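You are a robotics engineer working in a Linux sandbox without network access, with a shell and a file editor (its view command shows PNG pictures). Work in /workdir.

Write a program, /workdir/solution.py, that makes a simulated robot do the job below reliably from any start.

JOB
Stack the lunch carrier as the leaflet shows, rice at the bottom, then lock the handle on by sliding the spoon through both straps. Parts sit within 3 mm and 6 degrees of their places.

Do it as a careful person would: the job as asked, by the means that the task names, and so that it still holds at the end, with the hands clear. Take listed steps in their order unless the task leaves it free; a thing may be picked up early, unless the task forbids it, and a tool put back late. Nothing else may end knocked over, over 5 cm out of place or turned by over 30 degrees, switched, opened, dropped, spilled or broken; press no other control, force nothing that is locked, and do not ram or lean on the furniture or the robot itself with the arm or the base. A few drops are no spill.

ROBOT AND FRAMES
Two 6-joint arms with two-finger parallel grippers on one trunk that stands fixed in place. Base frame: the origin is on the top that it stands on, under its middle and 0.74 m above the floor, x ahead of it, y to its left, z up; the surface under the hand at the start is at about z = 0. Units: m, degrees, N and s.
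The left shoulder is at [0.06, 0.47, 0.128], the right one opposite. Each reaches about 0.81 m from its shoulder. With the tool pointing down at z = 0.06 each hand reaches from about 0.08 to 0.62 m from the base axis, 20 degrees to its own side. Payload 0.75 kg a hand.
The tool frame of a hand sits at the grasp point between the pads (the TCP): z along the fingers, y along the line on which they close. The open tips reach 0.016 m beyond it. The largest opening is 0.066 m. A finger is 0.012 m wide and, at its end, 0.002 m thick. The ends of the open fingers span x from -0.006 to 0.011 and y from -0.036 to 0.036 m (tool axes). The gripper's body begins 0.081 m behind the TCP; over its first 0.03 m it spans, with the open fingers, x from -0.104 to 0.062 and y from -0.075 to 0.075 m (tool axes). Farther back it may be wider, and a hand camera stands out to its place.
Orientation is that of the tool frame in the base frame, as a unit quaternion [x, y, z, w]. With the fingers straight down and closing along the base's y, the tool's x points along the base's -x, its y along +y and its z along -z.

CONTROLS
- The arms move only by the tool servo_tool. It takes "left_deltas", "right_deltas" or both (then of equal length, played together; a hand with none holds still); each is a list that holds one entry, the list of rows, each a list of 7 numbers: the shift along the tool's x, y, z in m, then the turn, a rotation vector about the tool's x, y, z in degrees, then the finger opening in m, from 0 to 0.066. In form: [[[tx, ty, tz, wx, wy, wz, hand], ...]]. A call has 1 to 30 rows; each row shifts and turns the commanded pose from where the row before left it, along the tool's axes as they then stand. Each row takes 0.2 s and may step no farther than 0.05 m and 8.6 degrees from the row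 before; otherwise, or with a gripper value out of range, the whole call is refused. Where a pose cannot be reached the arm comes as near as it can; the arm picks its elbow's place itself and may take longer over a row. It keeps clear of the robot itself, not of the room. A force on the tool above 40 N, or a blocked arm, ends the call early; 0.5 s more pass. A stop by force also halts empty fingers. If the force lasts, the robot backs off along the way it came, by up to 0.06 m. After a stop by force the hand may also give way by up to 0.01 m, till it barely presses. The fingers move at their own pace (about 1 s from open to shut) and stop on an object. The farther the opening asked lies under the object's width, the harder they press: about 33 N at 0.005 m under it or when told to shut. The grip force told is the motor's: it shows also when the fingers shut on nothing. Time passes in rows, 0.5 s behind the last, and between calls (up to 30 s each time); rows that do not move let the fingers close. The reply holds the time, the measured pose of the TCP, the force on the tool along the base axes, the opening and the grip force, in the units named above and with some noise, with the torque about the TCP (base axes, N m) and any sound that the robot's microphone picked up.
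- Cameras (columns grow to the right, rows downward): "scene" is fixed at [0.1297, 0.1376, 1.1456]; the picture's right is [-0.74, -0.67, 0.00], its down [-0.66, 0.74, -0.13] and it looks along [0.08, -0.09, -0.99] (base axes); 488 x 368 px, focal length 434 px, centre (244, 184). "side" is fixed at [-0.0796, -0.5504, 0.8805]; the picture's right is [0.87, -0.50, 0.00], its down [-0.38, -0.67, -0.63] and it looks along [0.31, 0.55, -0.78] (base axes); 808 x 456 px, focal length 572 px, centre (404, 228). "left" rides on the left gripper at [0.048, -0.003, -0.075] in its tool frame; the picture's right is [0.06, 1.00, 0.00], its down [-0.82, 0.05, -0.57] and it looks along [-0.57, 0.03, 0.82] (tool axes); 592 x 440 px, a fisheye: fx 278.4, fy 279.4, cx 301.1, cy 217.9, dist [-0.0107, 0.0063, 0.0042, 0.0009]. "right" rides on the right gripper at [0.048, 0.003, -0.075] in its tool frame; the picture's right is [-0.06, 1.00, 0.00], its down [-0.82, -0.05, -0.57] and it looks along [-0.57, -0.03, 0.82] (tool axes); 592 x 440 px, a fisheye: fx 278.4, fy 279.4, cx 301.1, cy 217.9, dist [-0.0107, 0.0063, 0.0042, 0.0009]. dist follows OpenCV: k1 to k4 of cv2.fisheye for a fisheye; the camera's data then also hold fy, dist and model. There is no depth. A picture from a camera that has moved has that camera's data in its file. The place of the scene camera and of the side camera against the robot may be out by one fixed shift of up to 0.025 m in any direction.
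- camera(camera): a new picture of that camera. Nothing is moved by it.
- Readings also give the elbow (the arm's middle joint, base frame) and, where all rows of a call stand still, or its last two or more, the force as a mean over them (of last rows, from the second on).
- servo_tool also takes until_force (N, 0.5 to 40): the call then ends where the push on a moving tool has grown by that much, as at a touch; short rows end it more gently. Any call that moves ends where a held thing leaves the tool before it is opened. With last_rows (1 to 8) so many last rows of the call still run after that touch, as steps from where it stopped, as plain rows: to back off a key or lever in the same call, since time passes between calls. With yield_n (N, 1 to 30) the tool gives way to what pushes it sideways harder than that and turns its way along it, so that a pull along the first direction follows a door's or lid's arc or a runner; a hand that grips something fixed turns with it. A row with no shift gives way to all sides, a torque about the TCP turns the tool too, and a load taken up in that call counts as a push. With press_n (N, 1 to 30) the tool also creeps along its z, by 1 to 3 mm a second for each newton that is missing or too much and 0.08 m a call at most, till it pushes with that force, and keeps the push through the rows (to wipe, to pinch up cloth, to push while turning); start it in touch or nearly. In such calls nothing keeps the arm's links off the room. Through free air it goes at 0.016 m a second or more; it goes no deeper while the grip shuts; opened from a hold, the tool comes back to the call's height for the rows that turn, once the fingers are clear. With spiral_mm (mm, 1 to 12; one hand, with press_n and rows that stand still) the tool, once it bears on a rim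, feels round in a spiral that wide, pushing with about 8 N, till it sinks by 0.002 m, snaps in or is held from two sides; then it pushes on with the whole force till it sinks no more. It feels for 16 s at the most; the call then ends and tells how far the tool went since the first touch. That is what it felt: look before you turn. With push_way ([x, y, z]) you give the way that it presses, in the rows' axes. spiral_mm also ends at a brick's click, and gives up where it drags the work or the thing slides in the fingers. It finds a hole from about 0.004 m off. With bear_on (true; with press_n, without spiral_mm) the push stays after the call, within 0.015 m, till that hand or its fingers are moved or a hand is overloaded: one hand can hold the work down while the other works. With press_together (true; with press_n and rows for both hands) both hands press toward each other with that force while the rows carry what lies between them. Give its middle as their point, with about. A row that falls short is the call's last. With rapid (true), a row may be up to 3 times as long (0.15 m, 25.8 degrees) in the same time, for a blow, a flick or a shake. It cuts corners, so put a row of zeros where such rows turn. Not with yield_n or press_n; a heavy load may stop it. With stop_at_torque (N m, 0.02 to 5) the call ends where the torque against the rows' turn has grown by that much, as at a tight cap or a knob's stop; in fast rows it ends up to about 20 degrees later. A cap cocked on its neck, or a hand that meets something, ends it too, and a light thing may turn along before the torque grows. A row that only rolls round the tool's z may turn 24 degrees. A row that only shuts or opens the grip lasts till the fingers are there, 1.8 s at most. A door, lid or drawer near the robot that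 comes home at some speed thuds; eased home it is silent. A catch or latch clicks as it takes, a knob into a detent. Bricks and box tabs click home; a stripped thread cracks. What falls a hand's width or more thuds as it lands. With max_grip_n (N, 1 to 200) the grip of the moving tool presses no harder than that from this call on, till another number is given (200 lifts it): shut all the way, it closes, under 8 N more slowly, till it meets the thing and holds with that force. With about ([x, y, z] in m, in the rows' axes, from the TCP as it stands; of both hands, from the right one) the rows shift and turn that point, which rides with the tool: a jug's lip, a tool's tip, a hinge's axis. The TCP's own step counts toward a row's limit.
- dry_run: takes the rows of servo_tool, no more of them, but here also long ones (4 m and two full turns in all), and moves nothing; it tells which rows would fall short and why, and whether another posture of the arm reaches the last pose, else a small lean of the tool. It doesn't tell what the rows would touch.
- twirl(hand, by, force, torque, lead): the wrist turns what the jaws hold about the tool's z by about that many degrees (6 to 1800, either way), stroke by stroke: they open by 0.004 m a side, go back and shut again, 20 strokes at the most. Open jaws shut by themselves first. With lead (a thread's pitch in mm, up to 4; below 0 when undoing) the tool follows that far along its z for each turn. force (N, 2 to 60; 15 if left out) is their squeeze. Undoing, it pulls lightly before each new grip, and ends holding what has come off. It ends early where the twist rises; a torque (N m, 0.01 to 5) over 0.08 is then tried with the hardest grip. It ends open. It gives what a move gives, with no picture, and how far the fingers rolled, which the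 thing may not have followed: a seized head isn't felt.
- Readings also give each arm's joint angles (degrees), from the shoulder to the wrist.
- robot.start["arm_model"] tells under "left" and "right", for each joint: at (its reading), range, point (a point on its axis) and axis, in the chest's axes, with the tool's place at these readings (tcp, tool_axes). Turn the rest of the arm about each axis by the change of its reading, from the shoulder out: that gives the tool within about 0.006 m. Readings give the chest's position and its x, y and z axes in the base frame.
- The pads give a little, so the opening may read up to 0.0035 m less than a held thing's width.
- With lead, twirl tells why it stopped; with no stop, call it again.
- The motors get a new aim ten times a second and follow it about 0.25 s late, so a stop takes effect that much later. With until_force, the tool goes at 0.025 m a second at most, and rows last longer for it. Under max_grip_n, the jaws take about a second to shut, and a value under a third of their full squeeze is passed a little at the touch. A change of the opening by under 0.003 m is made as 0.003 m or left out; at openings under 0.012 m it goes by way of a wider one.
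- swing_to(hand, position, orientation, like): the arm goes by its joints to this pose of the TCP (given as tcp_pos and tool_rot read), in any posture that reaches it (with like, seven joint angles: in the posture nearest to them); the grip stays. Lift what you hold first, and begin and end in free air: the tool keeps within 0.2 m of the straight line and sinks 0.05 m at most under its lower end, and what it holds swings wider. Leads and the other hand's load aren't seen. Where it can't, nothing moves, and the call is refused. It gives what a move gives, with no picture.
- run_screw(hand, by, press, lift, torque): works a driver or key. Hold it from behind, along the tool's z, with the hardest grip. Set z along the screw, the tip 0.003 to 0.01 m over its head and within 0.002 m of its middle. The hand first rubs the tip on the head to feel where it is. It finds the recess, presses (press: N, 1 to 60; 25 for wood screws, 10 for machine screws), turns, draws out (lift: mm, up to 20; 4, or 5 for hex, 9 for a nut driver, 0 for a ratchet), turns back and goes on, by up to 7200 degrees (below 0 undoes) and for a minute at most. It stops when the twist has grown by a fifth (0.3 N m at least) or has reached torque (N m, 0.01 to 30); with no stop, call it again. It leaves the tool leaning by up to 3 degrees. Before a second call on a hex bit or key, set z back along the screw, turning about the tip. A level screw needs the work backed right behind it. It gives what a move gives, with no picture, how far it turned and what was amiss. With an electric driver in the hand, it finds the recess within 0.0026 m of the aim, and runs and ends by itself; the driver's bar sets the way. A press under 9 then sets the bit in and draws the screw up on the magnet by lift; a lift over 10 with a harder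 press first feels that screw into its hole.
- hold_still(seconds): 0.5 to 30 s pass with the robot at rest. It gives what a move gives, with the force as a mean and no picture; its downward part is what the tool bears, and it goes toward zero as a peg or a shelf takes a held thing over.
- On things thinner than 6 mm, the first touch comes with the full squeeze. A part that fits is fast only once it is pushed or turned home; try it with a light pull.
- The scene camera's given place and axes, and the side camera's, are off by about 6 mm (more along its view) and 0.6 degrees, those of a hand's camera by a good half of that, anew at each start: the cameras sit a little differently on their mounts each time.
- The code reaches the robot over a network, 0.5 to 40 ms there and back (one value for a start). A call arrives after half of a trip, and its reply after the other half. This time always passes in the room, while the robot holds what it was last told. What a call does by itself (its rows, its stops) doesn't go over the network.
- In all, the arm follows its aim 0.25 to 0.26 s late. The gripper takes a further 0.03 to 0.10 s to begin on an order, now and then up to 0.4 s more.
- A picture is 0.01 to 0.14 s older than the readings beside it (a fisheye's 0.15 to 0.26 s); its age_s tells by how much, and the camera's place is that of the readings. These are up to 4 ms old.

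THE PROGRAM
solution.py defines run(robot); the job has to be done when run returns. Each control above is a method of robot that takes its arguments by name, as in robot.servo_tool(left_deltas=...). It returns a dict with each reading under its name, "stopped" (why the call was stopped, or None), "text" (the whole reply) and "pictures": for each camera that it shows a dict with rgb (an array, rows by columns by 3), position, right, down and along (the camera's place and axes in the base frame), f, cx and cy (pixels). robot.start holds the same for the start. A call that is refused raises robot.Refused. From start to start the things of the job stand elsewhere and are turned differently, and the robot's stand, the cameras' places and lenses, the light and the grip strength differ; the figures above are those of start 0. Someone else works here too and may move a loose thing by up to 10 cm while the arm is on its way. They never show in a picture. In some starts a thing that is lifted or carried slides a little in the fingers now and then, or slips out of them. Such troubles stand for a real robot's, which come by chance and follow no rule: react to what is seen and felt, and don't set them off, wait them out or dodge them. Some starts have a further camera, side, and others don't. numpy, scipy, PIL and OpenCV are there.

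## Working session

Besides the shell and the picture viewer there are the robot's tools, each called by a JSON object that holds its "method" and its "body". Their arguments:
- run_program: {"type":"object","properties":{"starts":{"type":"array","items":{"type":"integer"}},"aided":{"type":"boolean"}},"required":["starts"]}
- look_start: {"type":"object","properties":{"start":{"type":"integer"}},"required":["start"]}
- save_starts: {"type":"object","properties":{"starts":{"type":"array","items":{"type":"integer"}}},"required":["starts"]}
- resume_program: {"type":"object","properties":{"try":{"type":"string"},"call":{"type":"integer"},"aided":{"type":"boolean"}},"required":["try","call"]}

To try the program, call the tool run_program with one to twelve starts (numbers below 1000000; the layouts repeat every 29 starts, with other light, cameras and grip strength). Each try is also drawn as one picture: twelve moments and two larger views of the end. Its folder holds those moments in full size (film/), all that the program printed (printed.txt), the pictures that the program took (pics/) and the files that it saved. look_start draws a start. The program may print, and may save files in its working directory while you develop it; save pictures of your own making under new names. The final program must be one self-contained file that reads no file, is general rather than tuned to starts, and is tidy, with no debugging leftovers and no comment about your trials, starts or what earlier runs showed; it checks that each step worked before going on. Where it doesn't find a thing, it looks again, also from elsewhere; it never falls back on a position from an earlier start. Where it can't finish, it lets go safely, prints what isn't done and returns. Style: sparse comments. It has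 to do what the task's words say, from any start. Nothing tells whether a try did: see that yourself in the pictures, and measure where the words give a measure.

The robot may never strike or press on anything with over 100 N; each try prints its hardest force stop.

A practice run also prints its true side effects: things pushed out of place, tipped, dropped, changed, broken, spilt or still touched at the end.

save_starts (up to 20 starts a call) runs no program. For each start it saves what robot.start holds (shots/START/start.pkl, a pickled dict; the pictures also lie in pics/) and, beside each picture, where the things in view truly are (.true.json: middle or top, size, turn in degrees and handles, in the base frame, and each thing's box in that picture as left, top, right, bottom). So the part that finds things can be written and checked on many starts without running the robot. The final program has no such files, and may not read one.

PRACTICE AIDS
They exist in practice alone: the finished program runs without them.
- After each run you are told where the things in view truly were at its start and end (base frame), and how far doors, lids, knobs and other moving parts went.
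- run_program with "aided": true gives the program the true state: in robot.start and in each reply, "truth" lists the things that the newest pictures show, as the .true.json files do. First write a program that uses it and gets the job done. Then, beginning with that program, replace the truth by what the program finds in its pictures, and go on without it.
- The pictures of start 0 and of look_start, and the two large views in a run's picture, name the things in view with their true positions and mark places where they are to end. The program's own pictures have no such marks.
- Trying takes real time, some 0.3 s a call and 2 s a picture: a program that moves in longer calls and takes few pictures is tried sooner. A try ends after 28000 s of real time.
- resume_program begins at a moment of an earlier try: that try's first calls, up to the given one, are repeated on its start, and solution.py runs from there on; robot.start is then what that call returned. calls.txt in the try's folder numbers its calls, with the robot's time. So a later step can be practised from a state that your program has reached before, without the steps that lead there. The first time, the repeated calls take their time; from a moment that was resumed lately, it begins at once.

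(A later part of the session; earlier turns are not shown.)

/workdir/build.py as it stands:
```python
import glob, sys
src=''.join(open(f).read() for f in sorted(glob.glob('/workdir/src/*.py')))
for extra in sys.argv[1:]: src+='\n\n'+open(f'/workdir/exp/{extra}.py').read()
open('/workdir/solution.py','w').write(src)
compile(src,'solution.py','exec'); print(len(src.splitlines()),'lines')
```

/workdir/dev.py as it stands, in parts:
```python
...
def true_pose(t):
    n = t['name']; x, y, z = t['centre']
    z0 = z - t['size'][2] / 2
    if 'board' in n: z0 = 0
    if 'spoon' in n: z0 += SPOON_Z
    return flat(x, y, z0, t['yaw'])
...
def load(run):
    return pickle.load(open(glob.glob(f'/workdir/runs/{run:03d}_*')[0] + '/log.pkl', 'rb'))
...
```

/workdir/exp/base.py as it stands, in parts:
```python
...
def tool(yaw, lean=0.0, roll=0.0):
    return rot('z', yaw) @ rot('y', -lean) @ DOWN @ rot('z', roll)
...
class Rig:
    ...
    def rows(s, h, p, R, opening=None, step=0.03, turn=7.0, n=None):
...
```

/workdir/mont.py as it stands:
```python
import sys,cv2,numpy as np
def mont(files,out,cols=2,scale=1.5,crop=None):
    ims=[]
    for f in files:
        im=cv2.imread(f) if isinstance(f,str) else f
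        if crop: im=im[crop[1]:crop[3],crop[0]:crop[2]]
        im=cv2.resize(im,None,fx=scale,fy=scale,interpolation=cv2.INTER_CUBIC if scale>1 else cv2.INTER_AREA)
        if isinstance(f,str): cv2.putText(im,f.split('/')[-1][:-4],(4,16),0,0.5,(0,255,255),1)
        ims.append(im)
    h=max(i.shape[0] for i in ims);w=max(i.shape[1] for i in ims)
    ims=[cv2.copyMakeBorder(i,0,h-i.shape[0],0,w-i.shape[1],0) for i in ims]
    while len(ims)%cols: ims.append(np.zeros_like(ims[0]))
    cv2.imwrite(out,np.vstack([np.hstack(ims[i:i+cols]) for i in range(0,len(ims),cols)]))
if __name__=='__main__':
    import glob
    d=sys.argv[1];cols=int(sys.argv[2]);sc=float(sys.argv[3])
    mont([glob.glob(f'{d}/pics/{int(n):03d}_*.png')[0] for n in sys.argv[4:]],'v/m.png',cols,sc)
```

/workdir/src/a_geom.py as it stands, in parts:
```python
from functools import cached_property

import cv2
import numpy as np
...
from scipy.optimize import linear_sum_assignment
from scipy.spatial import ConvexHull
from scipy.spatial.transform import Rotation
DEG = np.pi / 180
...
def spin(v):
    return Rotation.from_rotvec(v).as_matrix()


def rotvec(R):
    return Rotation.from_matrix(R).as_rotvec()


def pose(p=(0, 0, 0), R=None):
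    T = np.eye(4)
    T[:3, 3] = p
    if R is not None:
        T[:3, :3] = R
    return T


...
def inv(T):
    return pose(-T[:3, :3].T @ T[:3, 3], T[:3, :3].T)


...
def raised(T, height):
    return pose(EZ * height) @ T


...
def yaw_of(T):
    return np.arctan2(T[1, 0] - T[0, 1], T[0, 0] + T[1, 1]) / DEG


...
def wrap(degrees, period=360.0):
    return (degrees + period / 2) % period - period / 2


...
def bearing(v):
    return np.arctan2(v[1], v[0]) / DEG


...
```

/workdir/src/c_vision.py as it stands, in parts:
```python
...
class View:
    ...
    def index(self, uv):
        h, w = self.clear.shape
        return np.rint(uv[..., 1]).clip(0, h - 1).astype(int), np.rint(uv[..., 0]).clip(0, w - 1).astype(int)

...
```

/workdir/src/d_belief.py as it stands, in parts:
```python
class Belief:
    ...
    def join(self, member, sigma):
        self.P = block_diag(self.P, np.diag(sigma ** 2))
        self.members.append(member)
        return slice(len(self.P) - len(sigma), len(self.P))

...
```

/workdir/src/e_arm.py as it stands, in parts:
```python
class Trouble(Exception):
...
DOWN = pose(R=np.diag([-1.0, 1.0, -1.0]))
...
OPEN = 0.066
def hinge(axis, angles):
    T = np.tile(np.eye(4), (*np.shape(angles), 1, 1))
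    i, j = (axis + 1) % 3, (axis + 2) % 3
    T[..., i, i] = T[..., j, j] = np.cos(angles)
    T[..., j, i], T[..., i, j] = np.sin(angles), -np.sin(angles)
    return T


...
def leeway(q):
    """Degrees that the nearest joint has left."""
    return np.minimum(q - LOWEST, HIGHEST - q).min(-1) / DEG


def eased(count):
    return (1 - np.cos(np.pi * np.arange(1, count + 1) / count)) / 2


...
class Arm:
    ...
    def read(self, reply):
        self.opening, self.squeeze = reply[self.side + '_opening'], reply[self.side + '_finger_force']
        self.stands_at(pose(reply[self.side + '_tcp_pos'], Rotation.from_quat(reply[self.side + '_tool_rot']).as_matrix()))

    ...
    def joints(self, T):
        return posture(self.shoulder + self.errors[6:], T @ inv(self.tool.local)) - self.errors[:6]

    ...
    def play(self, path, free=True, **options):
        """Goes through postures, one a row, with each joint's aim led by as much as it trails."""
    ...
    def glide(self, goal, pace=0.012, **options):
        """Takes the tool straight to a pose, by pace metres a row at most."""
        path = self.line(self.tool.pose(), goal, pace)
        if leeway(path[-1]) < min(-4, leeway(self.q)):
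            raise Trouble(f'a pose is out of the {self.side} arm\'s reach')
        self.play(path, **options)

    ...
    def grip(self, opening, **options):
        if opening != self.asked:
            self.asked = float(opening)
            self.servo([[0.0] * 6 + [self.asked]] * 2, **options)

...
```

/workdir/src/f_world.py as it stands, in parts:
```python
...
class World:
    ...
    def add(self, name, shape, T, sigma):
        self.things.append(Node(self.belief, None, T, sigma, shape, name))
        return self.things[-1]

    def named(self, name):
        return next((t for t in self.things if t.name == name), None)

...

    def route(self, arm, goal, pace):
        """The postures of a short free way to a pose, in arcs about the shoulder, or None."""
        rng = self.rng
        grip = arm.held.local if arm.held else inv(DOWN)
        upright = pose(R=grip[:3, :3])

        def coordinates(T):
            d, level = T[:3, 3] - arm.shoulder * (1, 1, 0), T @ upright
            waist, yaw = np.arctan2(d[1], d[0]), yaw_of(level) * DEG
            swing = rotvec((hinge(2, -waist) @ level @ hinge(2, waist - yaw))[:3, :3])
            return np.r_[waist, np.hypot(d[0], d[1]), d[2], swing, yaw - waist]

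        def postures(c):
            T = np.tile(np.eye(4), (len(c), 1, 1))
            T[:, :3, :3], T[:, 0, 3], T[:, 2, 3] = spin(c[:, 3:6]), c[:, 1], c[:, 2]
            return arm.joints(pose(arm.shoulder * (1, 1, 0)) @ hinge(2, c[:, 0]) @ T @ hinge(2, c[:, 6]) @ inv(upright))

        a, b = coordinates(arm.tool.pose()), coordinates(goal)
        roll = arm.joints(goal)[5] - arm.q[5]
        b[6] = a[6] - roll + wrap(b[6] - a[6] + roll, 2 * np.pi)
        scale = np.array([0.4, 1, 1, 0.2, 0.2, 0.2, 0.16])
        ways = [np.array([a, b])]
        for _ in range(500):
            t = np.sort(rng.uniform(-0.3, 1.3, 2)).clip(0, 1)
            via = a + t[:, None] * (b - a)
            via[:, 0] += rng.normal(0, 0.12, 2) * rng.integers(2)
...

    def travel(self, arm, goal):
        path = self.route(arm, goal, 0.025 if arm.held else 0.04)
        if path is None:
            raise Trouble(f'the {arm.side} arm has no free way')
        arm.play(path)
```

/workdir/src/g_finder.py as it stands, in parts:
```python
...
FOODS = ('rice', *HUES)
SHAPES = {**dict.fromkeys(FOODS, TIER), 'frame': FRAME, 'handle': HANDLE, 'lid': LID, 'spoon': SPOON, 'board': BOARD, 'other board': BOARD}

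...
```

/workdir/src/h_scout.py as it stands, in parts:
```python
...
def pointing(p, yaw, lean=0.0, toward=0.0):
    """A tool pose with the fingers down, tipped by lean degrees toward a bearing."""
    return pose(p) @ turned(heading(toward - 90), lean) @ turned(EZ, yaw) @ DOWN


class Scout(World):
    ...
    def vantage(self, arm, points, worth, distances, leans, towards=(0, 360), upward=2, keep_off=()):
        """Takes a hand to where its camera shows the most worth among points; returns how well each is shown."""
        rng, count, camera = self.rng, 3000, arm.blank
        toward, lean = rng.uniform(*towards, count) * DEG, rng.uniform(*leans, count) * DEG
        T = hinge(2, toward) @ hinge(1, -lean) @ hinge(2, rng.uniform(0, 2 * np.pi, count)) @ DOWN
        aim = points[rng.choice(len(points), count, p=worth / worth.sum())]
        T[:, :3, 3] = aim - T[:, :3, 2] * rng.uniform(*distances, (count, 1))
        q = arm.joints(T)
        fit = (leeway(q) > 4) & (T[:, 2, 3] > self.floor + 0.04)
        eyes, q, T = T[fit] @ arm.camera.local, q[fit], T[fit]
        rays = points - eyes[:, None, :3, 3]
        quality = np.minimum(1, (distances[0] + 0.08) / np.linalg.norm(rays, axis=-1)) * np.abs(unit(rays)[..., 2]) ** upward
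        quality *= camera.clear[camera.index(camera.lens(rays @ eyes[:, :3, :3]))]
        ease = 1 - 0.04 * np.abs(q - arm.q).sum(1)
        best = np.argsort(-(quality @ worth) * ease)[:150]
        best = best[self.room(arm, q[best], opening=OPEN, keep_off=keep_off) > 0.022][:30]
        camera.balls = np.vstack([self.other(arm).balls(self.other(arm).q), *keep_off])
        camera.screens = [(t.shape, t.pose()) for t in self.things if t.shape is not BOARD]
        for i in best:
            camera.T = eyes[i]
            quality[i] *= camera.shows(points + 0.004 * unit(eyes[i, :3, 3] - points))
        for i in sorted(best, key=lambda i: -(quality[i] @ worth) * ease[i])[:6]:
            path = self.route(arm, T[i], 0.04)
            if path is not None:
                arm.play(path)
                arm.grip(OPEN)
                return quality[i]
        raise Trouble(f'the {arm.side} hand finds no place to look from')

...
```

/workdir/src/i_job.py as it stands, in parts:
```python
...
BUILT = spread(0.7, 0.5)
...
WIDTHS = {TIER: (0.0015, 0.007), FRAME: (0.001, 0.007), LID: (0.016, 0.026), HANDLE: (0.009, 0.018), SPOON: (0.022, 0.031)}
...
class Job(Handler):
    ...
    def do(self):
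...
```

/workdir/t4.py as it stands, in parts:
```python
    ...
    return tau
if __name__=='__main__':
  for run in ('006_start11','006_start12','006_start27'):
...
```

View /workdir/runs/008_start0/film.png

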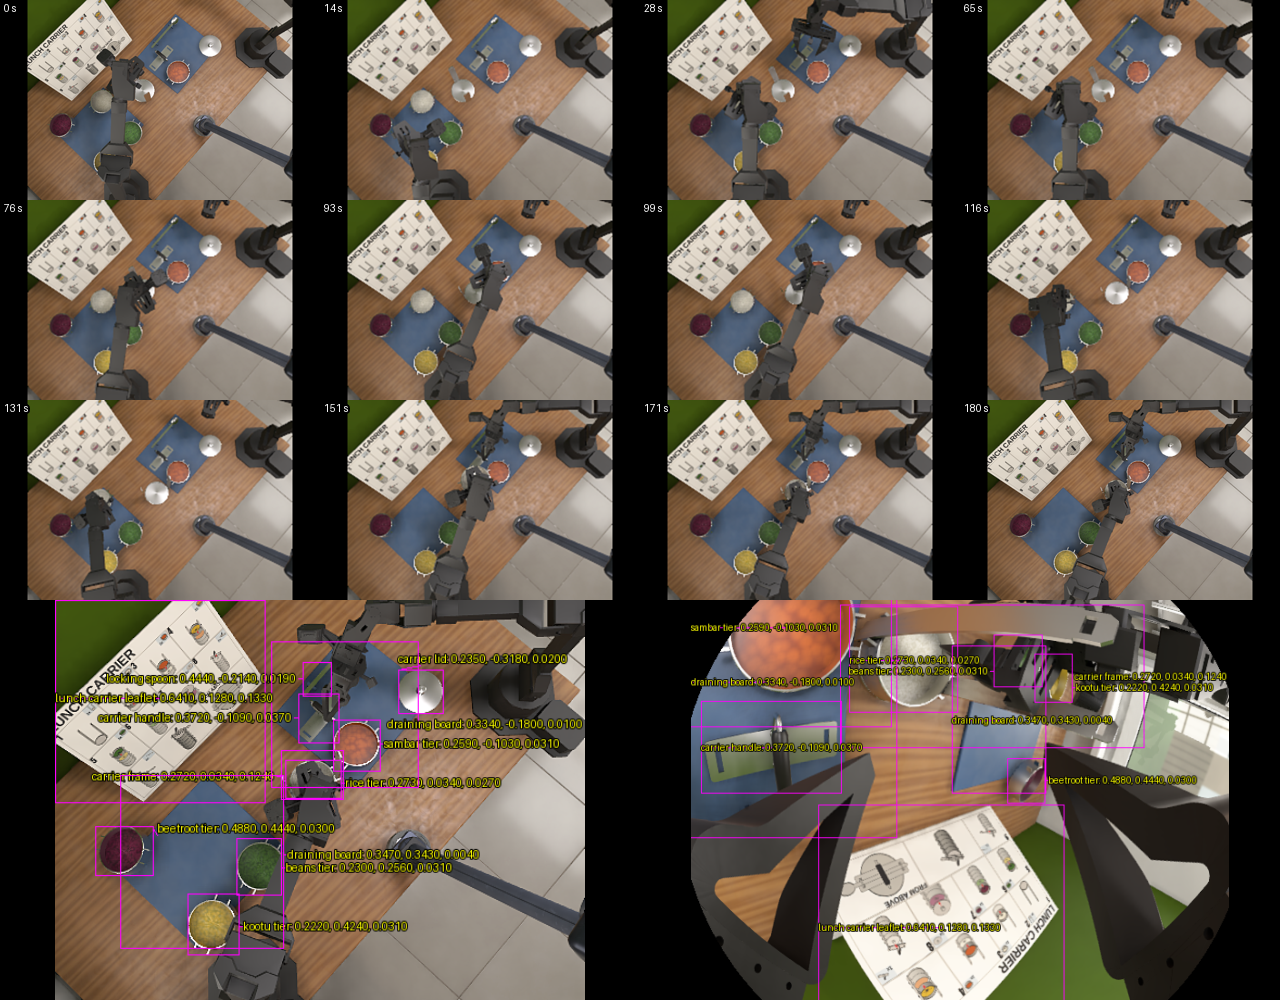

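```bash
cd /workdir && export OMP_NUM_THREADS=1 OPENBLAS_NUM_THREADS=1
python - <<'E'
s=open('src/f_world.py').read()
old=s[s.index("        a, b = coordinates(arm.tool.pose())"):s.index("    def travel(")]
new='''        def between(c, d, t):
            return c + t[:, None] * (d - c)

        def length(c, d):
            return np.linalg.norm((c - d) * (0.4, 1, 1, 0.2, 0.2, 0.2, 0.12), axis=-1)

        def free(c):
            q = postures(c)
            wanted = np.minimum(margin, np.minimum(room[0] + 8 * margin * length(c, a), room[1] + 8 * margin * length(c, b)))
            return (leeway(q) >= spare) & (self.room(arm, q) >= wanted), q

        a, b = coordinates(arm.tool.pose()), coordinates(goal)
        roll = arm.joints(goal)[5] - arm.q[5]
        b[6] = a[6] - roll + wrap(b[6] - a[6] + roll, 2 * np.pi)
        ends = np.array([arm.q, arm.joints(goal)])
        room, spare = self.room(arm, ends) - 0.002, min(0, leeway(ends).min() - 1)
        for margin in (0.025, 0.018, 0.012):
            vias = between(a, b, rng.uniform(-0.7, 1.7, 400).clip(0, 1))
            vias[:, 3:] = np.where(rng.random((400, 1)) < 0.7, vias[:, 3:], between(a, b, rng.uniform(-0.5, 1.5, 400).clip(0, 1))[:, 3:])
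            vias[:, :3] += rng.normal(size=(400, 3)) * (0.15, 0.08, 0.1) * (rng.random((400, 3)) < 0.65)
            nodes = np.vstack([a, b, vias[free(vias)[0]]])
            cost, passed = length(nodes[:, None], nodes) + 0.03, set()
            for _ in range(250):
                total, before = dijkstra(cost, indices=1, return_predecessors=True)
                if np.isinf(total[0]):
                    break
                legs = [(0, before[0])]
                while legs[-1][1] != 1:
                    legs.append((legs[-1][1], before[legs[-1][1]]))
                for i, j in set(legs) - passed:
                    fine, q = free(between(nodes[i], nodes[j], np.linspace(0, 1, int(cost[i, j] / 0.012))))
                    if fine.all() and np.abs(np.diff(q, axis=0)).max() < 25 * DEG:
                        passed.add((i, j))
                    else:
                        cost[i, j] = cost[j, i] = 0
                if passed >= set(legs):
                    return postures(np.vstack([between(nodes[i], nodes[j], eased(int(1.57 * cost[i, j] / pace) + 1)) for i, j in legs]))
        return None

'''
s=s.replace(old,new)
open('src/f_world.py','w').write(s)
s=open('src/a_geom.py').read()
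s=s.replace("from scipy.spatial import ConvexHull","from scipy.sparse.csgraph import dijkstra\nfrom scipy.spatial import ConvexHull")
open('src/a_geom.py','w').write(s)
E
cat > kin.py <<'E'
from dev import *
import dev, traceback
class Fake:
    Refused=RuntimeError
    def __init__(s,n):
        s.start=pickle.load(open(f'shots/{n}/start.pkl','rb')); s.r=dict(s.start); s.r['stopped']=None; s.rows=0; s.job=None; s.worst=1; s.truth={}
        for f in glob.glob(f'shots/{n}/pics/*.true.json'):
            j=json.load(open(f))
            for t in (j if isinstance(j,list) else j['things']): s.truth[t['name']+('' if 'board' not in t['name'] else ' L' if t['centre'][1]>0 else ' R')]=t
    def servo_tool(s,**kw):
        side='left' if 'left_deltas' in kw else 'right'; rows=kw[side+'_deltas'][0]
        T=pose(s.r[side+'_tcp_pos'],Rotation.from_quat(s.r[side+'_tool_rot']).as_matrix())
        for r in rows: T=T@pose(r[:3],spin(np.array(r[3:6])*DEG))
        s.rows+=len(rows)+2.5
        s.r[side+'_tcp_pos'],s.r[side+'_tool_rot']=T[:3,3],Rotation.from_matrix(T[:3,:3]).as_quat()
        o=rows[-1][6]; s.r[side+'_opening']=o if o>0 else np.mean(WIDTHS[s.job.last.shape])
        return s.r
dev.SAG*=0; dev.FRICTION*=0
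class OK: jumped=False; share=.6; extent=200; surprise=0; shift=np.zeros(6); found=np.ones(3)*50; shown=np.ones(3)*80
class KJob(Job):
    def picture(s,arm):
        s.pics+=1; v=arm.blank; v.arm=arm; v.T=arm.camera.pose(); return v
    def see(s,view,thing,*a,**k): return OK
    def close_in(s,arm,thing,*a): s.last=thing; return super().close_in(arm,thing,*a)
    def survey(s):
        s.pics=0; s.robot.job=s
        for a in s.arms: a.grip(OPEN); a.glide(raised(a.tool.pose(),.03))
        for n in SHAPES:
            k={'board':'board L','other board':'board R'}.get(n,n); c=[t for m,t in s.robot.truth.items() if k in m]
            if not c: raise KeyError(n)
            T=true_pose(c[0])
            if n==s.robot.shove: T=pose(s.robot.by)@T
            s.add(n,SHAPES[n],T,BUILT)
    def travel(s,arm,goal):
        t=time.time(); super().travel(arm,goal)
        if time.time()-t>3: dev.note('slow',round(time.time()-t))
def one(n,shove=None,by=None,verbose=False):
    log=[]
    def note(*a):
        if a[0] in('rel','see','gripped'): return
        log.append(f'{a[1][:4]}:{a[2][0]}' if a[0]=='take' and not verbose else ' '.join(map(str,a)))
    dev.note=note; r=Fake(n); r.shove,r.by=shove,by; t=time.time(); j=KJob(r)
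    try: j.do(); res='ok'
    except Exception as e: res='FAIL '+repr(e)+' '+'>'.join(f.name for f in traceback.extract_tb(e.__traceback__)[2:])
    F=j.named('frame')
    print(n,res,f'{time.time()-t:.0f}s rows{r.rows*.2:.0f}s pics{j.pics}',F and F.pose()[:2,3].round(2),('\n' if verbose else ' ').join(log[1:]),flush=True); return j
if __name__=='__main__':
    for n in sys.argv[1:]: one(int(n))
E
(python kin.py 0 1 2 3 4 5 > v/a.txt 2>&1 &  python kin.py 6 7 8 9 10 16 > v/b.txt 2>&1; wait); cat v/a.txt v/b.txt
```

```text
0 FAIL Trouble('the left arm has no free way') stack>fetch>take>close_in>close_in>travel>travel 6s rows40s pics4 [0.28 0.04] fram:l rice:l
1 FAIL Trouble('the left arm has no free way') stand_frame>take>close_in>close_in>travel>travel 4s rows12s pics1 [0.3  0.07] fram:l
2 FAIL Trouble('the left arm has no free way') stand_frame>take>close_in>close_in>travel>travel 3s rows12s pics1 [0.28 0.07] fram:l
3 FAIL Trouble('the left arm has no free way') stack>fetch>take>close_in>close_in>travel>travel 5s rows39s pics4 [0.28 0.04] fram:l rice:l
4 FAIL Trouble('the left arm has no free way') stack>seat>travel>travel 10s rows67s pics8 [0.28 0.04] fram:l rice:l
5 FAIL Trouble('the left arm has no free way') stack>seat>travel>travel 10s rows62s pics8 [0.28 0.04] fram:l rice:l
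6 FAIL Trouble('the left arm has no free way') stack>seat>travel>travel 12s rows62s pics8 [0.28 0.04] fram:l rice:l
7 FAIL Trouble('the left arm has no free way') stand_frame>take>close_in>close_in>travel>travel 3s rows11s pics1 [0.27 0.08] fram:l
8 FAIL Trouble('the left arm has no free way') stack>seat>travel>travel 9s rows56s pics8 [0.28 0.04] fram:l rice:l
9 FAIL Trouble("a pose is out of the left arm's reach") survey>glide 0s rows1s pics0 None 
10 FAIL Trouble('the left arm has no free way') stand_frame>take>close_in>close_in>travel>travel 5s rows12s pics1 [0.28 0.08] fram:l
16 FAIL Trouble('the left arm has no free way') stand_frame>take>close_in>close_in>travel>travel 2s rows14s pics1 [0.21 0.13] fram:l
```

```bash
cd /workdir && export OMP_NUM_THREADS=1 OPENBLAS_NUM_THREADS=1 && cp src/f_world.py /tmp/f.py && sed -i 's/^                total, before = dijkstra(cost, indices=1, return_predecessors=True)/&\n                if _ in (0, 1, 5, 249) or np.isinf(total[0]): print(_, margin, len(nodes), total[0], (cost[0]>0).sum(), (cost[1]>0).sum(), room, spare, a, b)/' src/f_world.py && python kin.py 1 4 | tail -32 | cut -c1-220; cp /tmp/f.py src/f_world.py
```

```text
1 0.025 104 0.6079845474913237 103 103 [0.0352 0.0228] 0 [-1.2397  0.4668  0.1135  0.9334  0.4473 -0.      1.6889] [-0.9314  0.4121  0.256   0.      0.     -0.     -2.2102]
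5 0.025 104 0.6079845474913238 101 100 [0.0352 0.0228] 0 [-1.2397  0.4668  0.1135  0.9334  0.4473 -0.      1.6889] [-0.9314  0.4121  0.256   0.      0.     -0.     -2.2102]
204 0.025 104 inf 70 2 [0.0352 0.0228] 0 [-1.2397  0.4668  0.1135  0.9334  0.4473 -0.      1.6889] [-0.9314  0.4121  0.256   0.      0.     -0.     -2.2102]
0 0.018 157 0.5779845474913238 157 157 [0.0352 0.0228] 0 [-1.2397  0.4668  0.1135  0.9334  0.4473 -0.      1.6889] [-0.9314  0.4121  0.256   0.      0.     -0.     -2.2102]
1 0.018 157 0.6079845474913237 156 156 [0.0352 0.0228] 0 [-1.2397  0.4668  0.1135  0.9334  0.4473 -0.      1.6889] [-0.9314  0.4121  0.256   0.      0.     -0.     -2.2102]
5 0.018 157 0.6079845474913238 153 155 [0.0352 0.0228] 0 [-1.2397  0.4668  0.1135  0.9334  0.4473 -0.      1.6889] [-0.9314  0.4121  0.256   0.      0.     -0.     -2.2102]
249 0.018 157 0.6606198876447085 132 96 [0.0352 0.0228] 0 [-1.2397  0.4668  0.1135  0.9334  0.4473 -0.      1.6889] [-0.9314  0.4121  0.256   0.      0.     -0.     -2.2102]
0 0.012 166 0.5779845474913238 166 166 [0.0352 0.0228] 0 [-1.2397  0.4668  0.1135  0.9334  0.4473 -0.      1.6889] [-0.9314  0.4121  0.256   0.      0.     -0.     -2.2102]
1 0.012 166 0.6079845474913237 165 165 [0.0352 0.0228] 0 [-1.2397  0.4668  0.1135  0.9334  0.4473 -0.      1.6889] [-0.9314  0.4121  0.256   0.      0.     -0.     -2.2102]
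5 0.012 166 0.6079845474913237 164 162 [0.0352 0.0228] 0 [-1.2397  0.4668  0.1135  0.9334  0.4473 -0.      1.6889] [-0.9314  0.4121  0.256   0.      0.     -0.     -2.2102]
0 0.025 162 0.2297489739001811 162 162 [0.0227 0.0238] 0 [-1.0009  0.4443  0.2657 -0.      0.0006 -0.      3.7354] [-0.8953  0.4577  0.1634 -0.6644 -0.3257 -0.      4.3558]
1 0.025 162 0.2597489739001811 161 161 [0.0227 0.0238] 0 [-1.0009  0.4443  0.2657 -0.      0.0006 -0.      3.7354] [-0.8953  0.4577  0.1634 -0.6644 -0.3257 -0.      4.3558]
5 0.025 162 0.2597489739001811 157 161 [0.0227 0.0238] 0 [-1.0009  0.4443  0.2657 -0.      0.0006 -0.      3.7354] [-0.8953  0.4577  0.1634 -0.6644 -0.3257 -0.      4.3558]
249 0.025 162 0.4015576337843503 51 95 [0.0227 0.0238] 0 [-1.0009  0.4443  0.2657 -0.      0.0006 -0.      3.7354] [-0.8953  0.4577  0.1634 -0.6644 -0.3257 -0.      4.3558]
0 0.018 208 0.2297489739001811 208 208 [0.0227 0.0238] 0 [-1.0009  0.4443  0.2657 -0.      0.0006 -0.      3.7354] [-0.8953  0.4577  0.1634 -0.6644 -0.3257 -0.      4.3558]
1 0.018 208 0.25974897390018103 207 207 [0.0227 0.0238] 0 [-1.0009  0.4443  0.2657 -0.      0.0006 -0.      3.7354] [-0.8953  0.4577  0.1634 -0.6644 -0.3257 -0.      4.3558]
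5 0.018 208 0.2597489739001811 204 206 [0.0227 0.0238] 0 [-1.0009  0.4443  0.2657 -0.      0.0006 -0.      3.7354] [-0.8953  0.4577  0.1634 -0.6644 -0.3257 -0.      4.3558]
0 0.025 254 0.5375196843207707 254 254 [0.0238 0.0639] 0 [-0.8953  0.4577  0.1634 -0.6644 -0.3257 -0.     -1.9274] [-0.5264  0.3754  0.1345 -0.1628 -0.063   0.      1.9401]
0 0.025 316 0.3949817326858963 316 316 [0.202 0.053] 0 [ 0.436   0.3     0.22   -0.0005 -0.     -0.      0.0002] [ 0.9712  0.452   0.1803  0.7358 -0.835  -0.     -0.9549]
0 0.025 159 0.3512006652070371 159 159 [0.0426 0.0048] 0 [-0.5606  0.3807  0.1058 -0.0005 -0.      0.      1.9746] [-1.1667  0.4405  0.3033  0.      0.      0.      2.3304]
1 0.025 159 0.3812006652070371 158 158 [0.0426 0.0048] 0 [-0.5606  0.3807  0.1058 -0.0005 -0.      0.      1.9746] [-1.1667  0.4405  0.3033  0.      0.      0.      2.3304]
5 0.025 159 0.3812006652070371 154 158 [0.0426 0.0048] 0 [-0.5606  0.3807  0.1058 -0.0005 -0.      0.      1.9746] [-1.1667  0.4405  0.3033  0.      0.      0.      2.3304]
249 0.025 159 0.4237203130005078 147 94 [0.0426 0.0048] 0 [-0.5606  0.3807  0.1058 -0.0005 -0.      0.      1.9746] [-1.1667  0.4405  0.3033  0.      0.      0.      2.3304]
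0 0.018 202 0.3512006652070371 202 202 [0.0426 0.0048] 0 [-0.5606  0.3807  0.1058 -0.0005 -0.      0.      1.9746] [-1.1667  0.4405  0.3033  0.      0.      0.      2.3304]
1 0.018 202 0.3812006652070371 201 201 [0.0426 0.0048] 0 [-0.5606  0.3807  0.1058 -0.0005 -0.      0.      1.9746] [-1.1667  0.4405  0.3033  0.      0.      0.      2.3304]
5 0.018 202 0.3812006652070371 197 201 [0.0426 0.0048] 0 [-0.5606  0.3807  0.1058 -0.0005 -0.      0.      1.9746] [-1.1667  0.4405  0.3033  0.      0.      0.      2.3304]
249 0.018 202 0.4154654722556104 186 124 [0.0426 0.0048] 0 [-0.5606  0.3807  0.1058 -0.0005 -0.      0.      1.9746] [-1.1667  0.4405  0.3033  0.      0.      0.      2.3304]
0 0.012 211 0.3512006652070371 211 211 [0.0426 0.0048] 0 [-0.5606  0.3807  0.1058 -0.0005 -0.      0.      1.9746] [-1.1667  0.4405  0.3033  0.      0.      0.      2.3304]
1 0.012 211 0.3812006652070371 210 210 [0.0426 0.0048] 0 [-0.5606  0.3807  0.1058 -0.0005 -0.      0.      1.9746] [-1.1667  0.4405  0.3033  0.      0.      0.      2.3304]
5 0.012 211 0.3812006652070371 206 210 [0.0426 0.0048] 0 [-0.5606  0.3807  0.1058 -0.0005 -0.      0.      1.9746] [-1.1667  0.4405  0.3033  0.      0.      0.      2.3304]
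249 0.012 211 0.41896316391567767 194 121 [0.0426 0.0048] 0 [-0.5606  0.3807  0.1058 -0.0005 -0.      0.      1.9746] [-1.1667  0.4405  0.3033  0.      0.      0.      2.3304]
4 FAIL Trouble('the left arm has no free way') stack>seat>travel>travel 9s rows67s pics8 [0.28 0.04] fram:l rice:l
```

```bash
cd /workdir && export OMP_NUM_THREADS=1 OPENBLAS_NUM_THREADS=1 && python - <<'E'
s=open('src/f_world.py').read()
old=s[s.index("        def free(c):"):s.index("    def travel(")]
new='''        def toll(c):
            """What a metre costs at each of these places, and the postures there."""
            q = postures(c)
            room = self.room(arm, q)
            least = np.minimum(0.012, np.minimum(*(r + 0.02 * length(c, end) for r, end in zip(rooms, (a, b)))))
            return np.where((leeway(q) >= spare) & (room >= least), 1 + (np.maximum(0, 0.03 - room) / 0.008) ** 2, np.inf), q

        def shortest(cost):
            total, before = dijkstra(cost, indices=1, return_predecessors=True)
            legs = [(0, before[0])] if np.isfinite(total[0]) else []
            while legs and legs[-1][1] != 1:
                legs.append((legs[-1][1], before[legs[-1][1]]))
            return total[0], legs

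        a, b = coordinates(arm.tool.pose()), coordinates(goal)
        roll = arm.joints(goal)[5] - arm.q[5]
        b[6] = a[6] - roll + wrap(b[6] - a[6] + roll, 2 * np.pi)
        ends = np.array([arm.q, arm.joints(goal)])
        rooms, spare = self.room(arm, ends) - 0.002, min(0, leeway(ends).min() - 1)
        for count in (250, 500):
            vias = between(a, b, rng.uniform(-0.7, 1.7, count).clip(0, 1))
            turns = between(a, b, rng.uniform(-0.5, 1.5, count).clip(0, 1))
            vias[:, 3:] = np.where(rng.random((count, 1)) < 0.7, vias, turns)[:, 3:]
            vias[:, :3] += rng.normal(size=(count, 3)) * (0.2, 0.09, 0.1) * (rng.random((count, 3)) < 0.65)
            nodes = np.vstack([a, b, vias[toll(vias)[0] < 2]])
            lengths = length(nodes[:, None], nodes) + 0.03
            hoped, known = lengths.copy(), np.zeros_like(lengths)
            for round_ in range(count):
                bound, legs = shortest(hoped)
                for i, j in legs:
                    if not known[i, j]:
                        tolls, q = toll(between(nodes[i], nodes[j], np.linspace(0, 1, int(lengths[i, j] / 0.012) + 1)))
                        fine = np.isfinite(tolls).all() and np.abs(np.diff(q, axis=0)).max() < 25 * DEG
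                        hoped[i, j] = hoped[j, i] = known[i, j] = known[j, i] = lengths[i, j] * tolls.mean() if fine else 0
                total, way = shortest(known)
                if way and (total < (1.1 + round_ / 200) * bound or round_ == count - 1 or not legs):
                    return postures(np.vstack([between(nodes[i], nodes[j], eased(int(1.57 * lengths[i, j] / pace) + 1)) for i, j in way]))
                if not legs:
                    break
        return None

'''
s=s.replace(old,new)
open('src/f_world.py','w').write(s)
s=open('kin.py').read()
s=s.replace("a.glide(raised(a.tool.pose(),.03))","a.glide(pointing((*a.tool.pose()[:2,3],.3),0,20,bearing(a.tool.pose()[:3,3]-a.shoulder)))")
s=s.replace("""        t=time.time(); super().travel(arm,goal)
        if time.time()-t>3: dev.note('slow',round(time.time()-t))""","""        super().travel(arm,goal)
    def route(s,arm,goal,pace):
        t=time.time(); p=super().route(arm,goal,pace)
        if p is not None:
            r=s.room(arm,p)
            if r.min()<min(r[0],r[-1],.016)-.003: dev.note(f'tight{r.min()*1000:.0f}')
        else: dev.note('noway')
        if time.time()-t>4: dev.note(f'slow{time.time()-t:.0f}')
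        return p""")
open('kin.py','w').write(s)
E
(python kin.py 0 1 2 3 4 5 > v/a.txt 2>&1 &  python kin.py 6 7 8 9 10 16 > v/b.txt 2>&1; wait); cat v/a.txt v/b.txt
```

```text
0 FAIL Trouble('the left arm has no free way') stack>fetch>take>close_in>close_in>travel>travel 4s rows43s pics4 [0.28 0.04] fram:l rice:l noway
1 FAIL Trouble('the left arm has no free way') stand_frame>take>close_in>close_in>travel>travel 3s rows15s pics1 [0.3  0.07] fram:l noway
2 FAIL Trouble('the left arm has no free way') stand_frame>take>close_in>close_in>travel>travel 3s rows14s pics1 [0.28 0.07] fram:l noway
3 FAIL Trouble('the left arm has no free way') stack>fetch>take>close_in>close_in>travel>travel 4s rows40s pics4 [0.28 0.04] fram:l rice:l noway
4 ok 8s rows282s pics66 [0.28 0.04] fram:l rice:l samb:l koot:l bean:l beet:l
5 ok 11s rows284s pics66 [0.28 0.04] fram:l rice:l samb:l koot:l bean:l beet:l
6 ok 11s rows328s pics71 [0.28 0.04] fram:l rice:l samb:r samb:l koot:l bean:l beet:l
7 FAIL Trouble('the left arm has no free way') stand_frame>take>close_in>close_in>travel>travel 3s rows14s pics1 [0.27 0.08] fram:l noway
8 ok 6s rows268s pics66 [0.28 0.04] fram:l rice:l samb:l koot:l bean:l beet:l
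9 ok 8s rows269s pics66 [0.28 0.05] fram:l rice:l samb:l koot:l bean:l beet:l
10 FAIL Trouble('the left arm has no free way') stand_frame>take>close_in>close_in>travel>travel 3s rows15s pics1 [0.28 0.08] fram:l noway
16 FAIL Trouble('the left arm has no free way') stack>fetch>take>close_in>close_in>travel>travel 3s rows49s pics4 [0.24 0.09] fram:l rice:l noway
```

```bash
cd /workdir && export OMP_NUM_THREADS=1 OPENBLAS_NUM_THREADS=1 && cp src/f_world.py /tmp/f.py && python - <<'E'
s=open('src/f_world.py').read()
s=s.replace("        return None\n\n    def travel","        c=between(a,b,np.linspace(0,1,7)); q=postures(c); print(len(nodes),round_,rooms,spare,(known[0]>0).sum(),(known[1]>0).sum(),(hoped[0]>0).sum(),(hoped[1]>0).sum(),'\\n',np.c_[q/DEG,self.room(arm,q)*1000].round(),(ends/DEG).round())\n        return None\n\n    def travel")
open('src/f_world.py','w').write(s)
E
python kin.py 0 1 16 | cut -c1-220; cp /tmp/f.py src/f_world.py
```

```text
212 499 [0.0433 0.0639] 0 26 52 159 185 
 [[ -92.   44.   61.   50.   94. -136.   45.]
 [ -83.   35.   71.   41.   88. -136.  -13.]
 [ -74.   27.   79.   32.   82. -134.  -20.]
 [ -63.   20.   86.   22.   77. -129.  -22.]
 [ -52.   14.   93.   12.   72. -123.   -1.]
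 [ -40.    8.   99.    1.   70. -115.   58.]
 [ -28.    4.  104.  -10.   69. -106.   66.]] [[ -92.   44.   61.   50.   94. -136.]
 [ -28.    4.  104.  -10.   69. -106.]]
0 FAIL Trouble('the left arm has no free way') stack>fetch>take>close_in>close_in>travel>travel 4s rows43s pics4 [0.28 0.04] fram:l rice:l noway
185 499 [0.0776 0.0228] 0 76 18 152 94 
 [[-95.  10.  95.  32.  82. -85.  80.]
 [-87.  11.  88.  25.  83. -59.  42.]
 [-80.  13.  81.  18.  84. -33.  -3.]
 [-72.  15.  74.  10.  86.  -7.   8.]
 [-64.  18.  66.   2.  90.  17.  15.]
 [-57.  23.  56.  -5.  94.  39. -11.]
 [-50.  28.  45. -14.  99.  60.  25.]] [[-95.  10.  95.  32.  82. -85.]
 [-50.  28.  45. -14.  99.  60.]]
1 FAIL Trouble('the left arm has no free way') stand_frame>take>close_in>close_in>travel>travel 3s rows15s pics1 [0.3  0.07] fram:l noway
117 499 [0.0265 0.0024] 0 63 16 64 17 
 [[ -88.   33.   59.   30.  100. -136.   29.]
 [ -83.   30.   64.   25.   96. -139.    8.]
 [ -78.   27.   68.   20.   92. -142.   -5.]
 [ -72.   25.   72.   15.   88. -144.  -27.]
 [ -67.   22.   76.   10.   84. -145.  -17.]
 [ -61.   20.   80.    5.   81. -146.  -10.]
 [ -55.   19.   84.    0.   77. -146.    4.]] [[ -88.   33.   59.   30.  100. -136.]
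 [ -55.   19.   84.    0.   77. -146.]]
16 FAIL Trouble('the left arm has no free way') stack>fetch>take>close_in>close_in>travel>travel 3s rows49s pics4 [0.24 0.09] fram:l rice:l noway
```

```bash
cd /workdir && export OMP_NUM_THREADS=1 OPENBLAS_NUM_THREADS=1 && python - <<'E'
s=open('src/f_world.py').read()
s=s[:s.index("    def route(self")]+'''    def travel(self, arm, goal):
        path = Route(self, arm, goal).postures(0.025 if arm.held else 0.04)
        if path is None:
            raise Trouble(f'the {arm.side} arm has no free way')
        arm.play(path)


class Route:
    """A free way to a pose, in arcs about the shoulder that keep a load level."""

    def __init__(self, world, arm, goal):
        self.world, self.arm = world, arm
        self.upright = pose(R=(arm.held.local if arm.held else inv(DOWN))[:3, :3])
        self.ends = a, b = np.array([self.coordinates(arm.tool.pose()), self.coordinates(goal)])
        q = np.array([arm.q, arm.joints(goal)])
        roll = q[1, 5] - q[0, 5]
        b[6] = a[6] - roll + wrap(b[6] - a[6] + roll, 2 * np.pi)
        self.rooms, self.spare = world.room(arm, q) - 0.002, min(0, leeway(q).min() - 1)

    def coordinates(self, T):
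        """Bearing, radius and height, then lean and twist."""
        d, level = T[:3, 3] - self.arm.shoulder * (1, 1, 0), T @ self.upright
        waist, yaw = np.arctan2(d[1], d[0]), yaw_of(level) * DEG
        lean = rotvec((hinge(2, -waist) @ level @ hinge(2, waist - yaw))[:3, :3])
        return np.r_[waist, np.hypot(d[0], d[1]), d[2], lean, yaw - waist]

    def joints(self, c):
        T = np.tile(np.eye(4), (len(c), 1, 1))
        T[:, :3, :3], T[:, 0, 3], T[:, 2, 3] = spin(c[:, 3:6]), c[:, 1], c[:, 2]
        return self.arm.joints(pose(self.arm.shoulder * (1, 1, 0)) @ hinge(2, c[:, 0]) @ T @ hinge(2, c[:, 6]) @ inv(self.upright))

    @staticmethod
    def length(c, d):
        return np.linalg.norm((c - d) * (0.4, 1, 1, 0.12, 0.12, 0.12, 0.06), axis=-1)

    def tolls(self, c):
        """What a metre costs at each place: more near things, and without limit where the arm cannot be."""
        q = self.joints(c)
        room = self.world.room(self.arm, q)
        least = np.minimum(0.012, (self.rooms + 0.02 * self.length(c[:, None], self.ends)).min(1))
        return np.where((leeway(q) >= self.spare) & (room >= least), 1 + (np.maximum(0, 0.03 - room) / 0.008) ** 2, np.inf)

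    def cost(self, c, d):
        places = np.linspace(c, d, int(self.length(c, d) / 0.008) + 3)
        smooth = np.abs(np.diff(self.joints(places), axis=0)).max() < 25 * DEG
        return (self.length(c, d) + 0.02) * self.tolls(places).mean() if smooth else np.inf

    def search(self, count):
        rng, (a, b) = self.world.rng, self.ends
        places = between(a, b, rng.uniform(-0.6, 1.6, count).clip(0, 1))
        places[:, 3:6] *= rng.uniform(0, 3, (count, 1)).clip(0, 1)
        places[:, :3] += rng.normal((0, -0.03, 0.02), (0.2, 0.09, 0.09), (count, 3)) * (rng.random((count, 3)) < 0.7)
        places = np.vstack([a, b, places[self.tolls(places) < 2.5]])
        lengths = self.length(places[:, None], places) + 0.02
        costs, known = lengths.copy(), np.eye(len(places), dtype=bool)
        for _ in range(count):
            way = shortest(costs * (1 + lengths / 0.1))
            legs = [(i, j) for i, j in zip(way, way[1:]) if not known[i, j]]
            for i, j in legs or combinations(way, 2):
                costs[i, j] = costs[j, i] = self.cost(places[i], places[j])
                known[i, j] = known[j, i] = True
            if not legs:
                return places[shortest(np.where(known, costs, np.inf))]
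        return []

    def postures(self, pace):
        """One posture a row, coming to rest at each corner; None where no way is found."""
        way = self.ends if self.cost(*self.ends) < 1.3 * self.length(*self.ends) + 0.05 else []
        for count in (200, 600):
            way = way if len(way) else self.search(count)
        legs = [between(c, d, eased(int(1.57 * max(self.length(c, d), 0.2 * np.abs(c - d)[3:].max()) / pace) + 2)) for c, d in zip(way, way[1:])]
        return self.joints(np.vstack(legs)) if legs else None


def between(a, b, t):
    return a + t[:, None] * (b - a)


def shortest(costs):
    """The nodes on the cheapest way from node 0 to node 1."""
    total, before = dijkstra(costs, indices=1, return_predecessors=True)
    way = [0] if np.isfinite(total[0]) else []
    while way and way[-1] != 1:
        way.append(before[way[-1]])
    return way
'''
open('src/f_world.py','w').write(s)
s=open('src/a_geom.py').read()
s=s.replace("from functools import cached_property\n","from functools import cached_property\nfrom itertools import combinations\n")
open('src/a_geom.py','w').write(s)
s=open('src/h_scout.py').read()
s=s.replace("self.route(arm, T[i], 0.04)","Route(self, arm, T[i]).postures(0.04)")
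open('src/h_scout.py','w').write(s)
s=open('kin.py').read()
i,j=s.index("    def travel(s,"),s.index("def one(")
s=s[:i]+'''_p=Route.postures
def postures(s,pace):
    t=time.time(); p=_p(s,pace)
    if p is not None:
        r=s.world.room(s.arm,p)
        if r.min()<min(r[0],r[-1],.016)-.003: dev.note(f'tight{r.min()*1000:.0f}')
    else: dev.note('noway')
    if time.time()-t>4: dev.note(f'slow{time.time()-t:.0f}')
    return p
Route.postures=postures
'''+s[j:]
open('kin.py','w').write(s)
E
(python kin.py 0 1 2 3 4 5 > v/a.txt 2>&1 &  python kin.py 6 7 8 9 10 16 > v/b.txt 2>&1; wait); cat v/a.txt v/b.txt
```

```text
0 ok 10s rows349s pics71 [0.28 0.04] fram:l rice:l samb:r samb:l koot:l bean:l beet:l
1 ok 8s rows280s pics66 [0.28 0.04] fram:l rice:l samb:l koot:l bean:l beet:l
2 ok 10s rows314s pics71 [0.28 0.04] fram:l rice:l samb:r samb:l koot:l bean:l beet:l
3 ok 7s rows280s pics66 [0.28 0.04] fram:l rice:l samb:l koot:l bean:l beet:l
4 ok 7s rows280s pics66 [0.28 0.04] fram:l rice:l samb:l koot:l bean:l beet:l
5 ok 10s rows364s pics71 [0.28 0.04] fram:l rice:l samb:r samb:l koot:l bean:l beet:l
6 ok 9s rows331s pics71 [0.28 0.04] fram:l rice:l samb:r samb:l koot:l bean:l beet:l
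7 FAIL Trouble('the left arm has no free way') stack>fetch>take>close_in>close_in>travel 7s rows47s pics4 [0.28 0.04] fram:l rice:l noway
8 ok 7s rows275s pics66 [0.28 0.04] fram:l rice:l samb:l koot:l bean:l beet:l
9 ok 7s rows269s pics66 [0.28 0.05] fram:l rice:l samb:l koot:l bean:l beet:l
10 ok 10s rows309s pics71 [0.28 0.04] fram:l rice:l samb:r samb:l koot:l bean:l beet:l
16 ok 9s rows291s pics66 [0.24 0.09] fram:l rice:l samb:l koot:l bean:l beet:l
```

```bash
cd /workdir && export OMP_NUM_THREADS=1 OPENBLAS_NUM_THREADS=1 && cat > t17.py <<'E'
from kin import *
import kin
_q=Route.postures
def postures(s,pace):
    p=_q(s,pace)
    if p is None:
        c=between(*s.ends,np.linspace(0,1,7)); q=s.joints(c); print(s.ends,s.rooms,s.spare,'\n',np.c_[q/DEG,s.world.room(s.arm,q)*1000].round())
    return p
Route.postures=postures
one(int(sys.argv[1]))
E
python t17.py 7
```

```text
[[-1.3049  0.5158  0.103   0.9202  0.008   0.      1.9859]
 [-0.5638  0.5069  0.1345  0.1228  0.1241 -0.     -0.7801]] [0.0433 0.0433] 0 
 [[ -92.   44.   61.   50.   94. -136.   45.]
 [ -83.   42.   60.   43.   93. -106.  -22.]
 [ -74.   40.   59.   36.   93.  -76.  -25.]
 [ -64.   39.   57.   29.   93.  -46.   -2.]
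 [ -55.   38.   55.   21.   94.  -16.   12.]
 [ -45.   38.   53.   14.   96.   13.   48.]
 [ -35.   38.   51.    7.   98.   43.   45.]]
7 FAIL Trouble('the left arm has no free way') stack>fetch>take>close_in>close_in>travel 7s rows47s pics4 [0.28 0.04] fram:l rice:l noway
```

```bash
cd /workdir && export OMP_NUM_THREADS=1 OPENBLAS_NUM_THREADS=1 && python - <<'E'
s=open('src/f_world.py').read()
s=s.replace('''        places[:, :3] += rng.normal((0, -0.03, 0.02), (0.2, 0.09, 0.09), (count, 3)) * (rng.random((count, 3)) < 0.7)
''','''        places[:, :3] += rng.normal(0, (0.15, 0.04, 0.05), (count, 3)) * (rng.random((count, 3)) < 0.5)
        places[:, 1:3] = np.where(rng.random((count, 2)) < 0.5, places[:, 1:3], rng.uniform((0.22, 0.09), (0.46, 0.36), (count, 2)))
''')
open('src/f_world.py','w').write(s)
s=open('src/h_scout.py').read()
s=s.replace("ease = 1 - 0.04 * np.abs(q - arm.q).sum(1)","ease = 1 - 0.04 * np.abs(q - arm.q).sum(1) - 0.5 * np.maximum(0, q[:, 1] - 20 * DEG)")
open('src/h_scout.py','w').write(s)
E
(python kin.py 7 11 12 13 14 15 17 18 19 > v/a.txt 2>&1 &  python kin.py 20 21 22 23 24 25 26 27 28 > v/b.txt 2>&1; wait); cat v/a.txt v/b.txt
```

```text
7 ok 12s rows264s pics66 [0.28 0.04] noway fram:l rice:l samb:l koot:l bean:l beet:l
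11 FAIL Trouble('the left arm has no free way') stand_frame>take>close_in>close_in>travel 3s rows14s pics1 [0.25 0.11] fram:l noway
12 FAIL Trouble('the left arm has no free way') stand_frame>take>close_in>close_in>travel 3s rows14s pics1 [0.3 0.1] fram:l noway
13 FAIL Trouble('the left arm has no free way') stand_frame>take>close_in>close_in>travel 4s rows13s pics1 [0.31 0.08] fram:l noway
14 FAIL Trouble('the left arm has no free way') stand_frame>take>close_in>close_in>travel 4s rows15s pics1 [0.27 0.08] fram:l noway
15 FAIL Trouble('the left arm has no free way') stand_frame>take>close_in>close_in>travel 5s rows13s pics1 [0.25 0.07] fram:l noway slow4
17 FAIL Trouble('the left arm has no free way') stand_frame>take>close_in>close_in>travel 5s rows14s pics1 [0.35 0.08] fram:l noway slow4
18 ok 18s rows285s pics66 [0.27 0.04] fram:l rice:l samb:l slow4 koot:l bean:l beet:l
19 ok 14s rows290s pics66 [0.28 0.04] fram:l noway slow4 rice:l samb:l koot:l bean:l beet:l
20 ok 8s rows282s pics66 [0.28 0.06] fram:l rice:l samb:l koot:l bean:l beet:l
21 FAIL Trouble('the left arm has no free way') stand_frame>take>close_in>close_in>travel 4s rows14s pics1 [0.38 0.07] fram:l noway slow4
22 FAIL Trouble('the left arm has no free way') stand_frame>take>close_in>close_in>travel 3s rows15s pics1 [0.25 0.08] fram:l noway
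23 FAIL Trouble('the left arm has no free way') stand_frame>take>close_in>close_in>travel 4s rows13s pics1 [0.31 0.08] fram:l noway
24 FAIL Trouble('the left arm has no free way') stand_frame>take>close_in>close_in>travel 4s rows15s pics1 [0.31 0.08] fram:l noway
25 ok 19s rows335s pics71 [0.28 0.04] fram:l noway rice:l samb:r samb:l koot:l bean:l beet:l
26 FAIL Trouble('the left arm has no free way') stand_frame>take>close_in>close_in>travel 4s rows14s pics1 [0.3  0.09] fram:l noway
27 FAIL Trouble('the left arm has no free way') stand_frame>take>close_in>close_in>travel 4s rows18s pics1 [0.34 0.07] fram:l noway
28 ok 14s rows290s pics66 [0.28 0.04] fram:l rice:l samb:l koot:l bean:l beet:l
```

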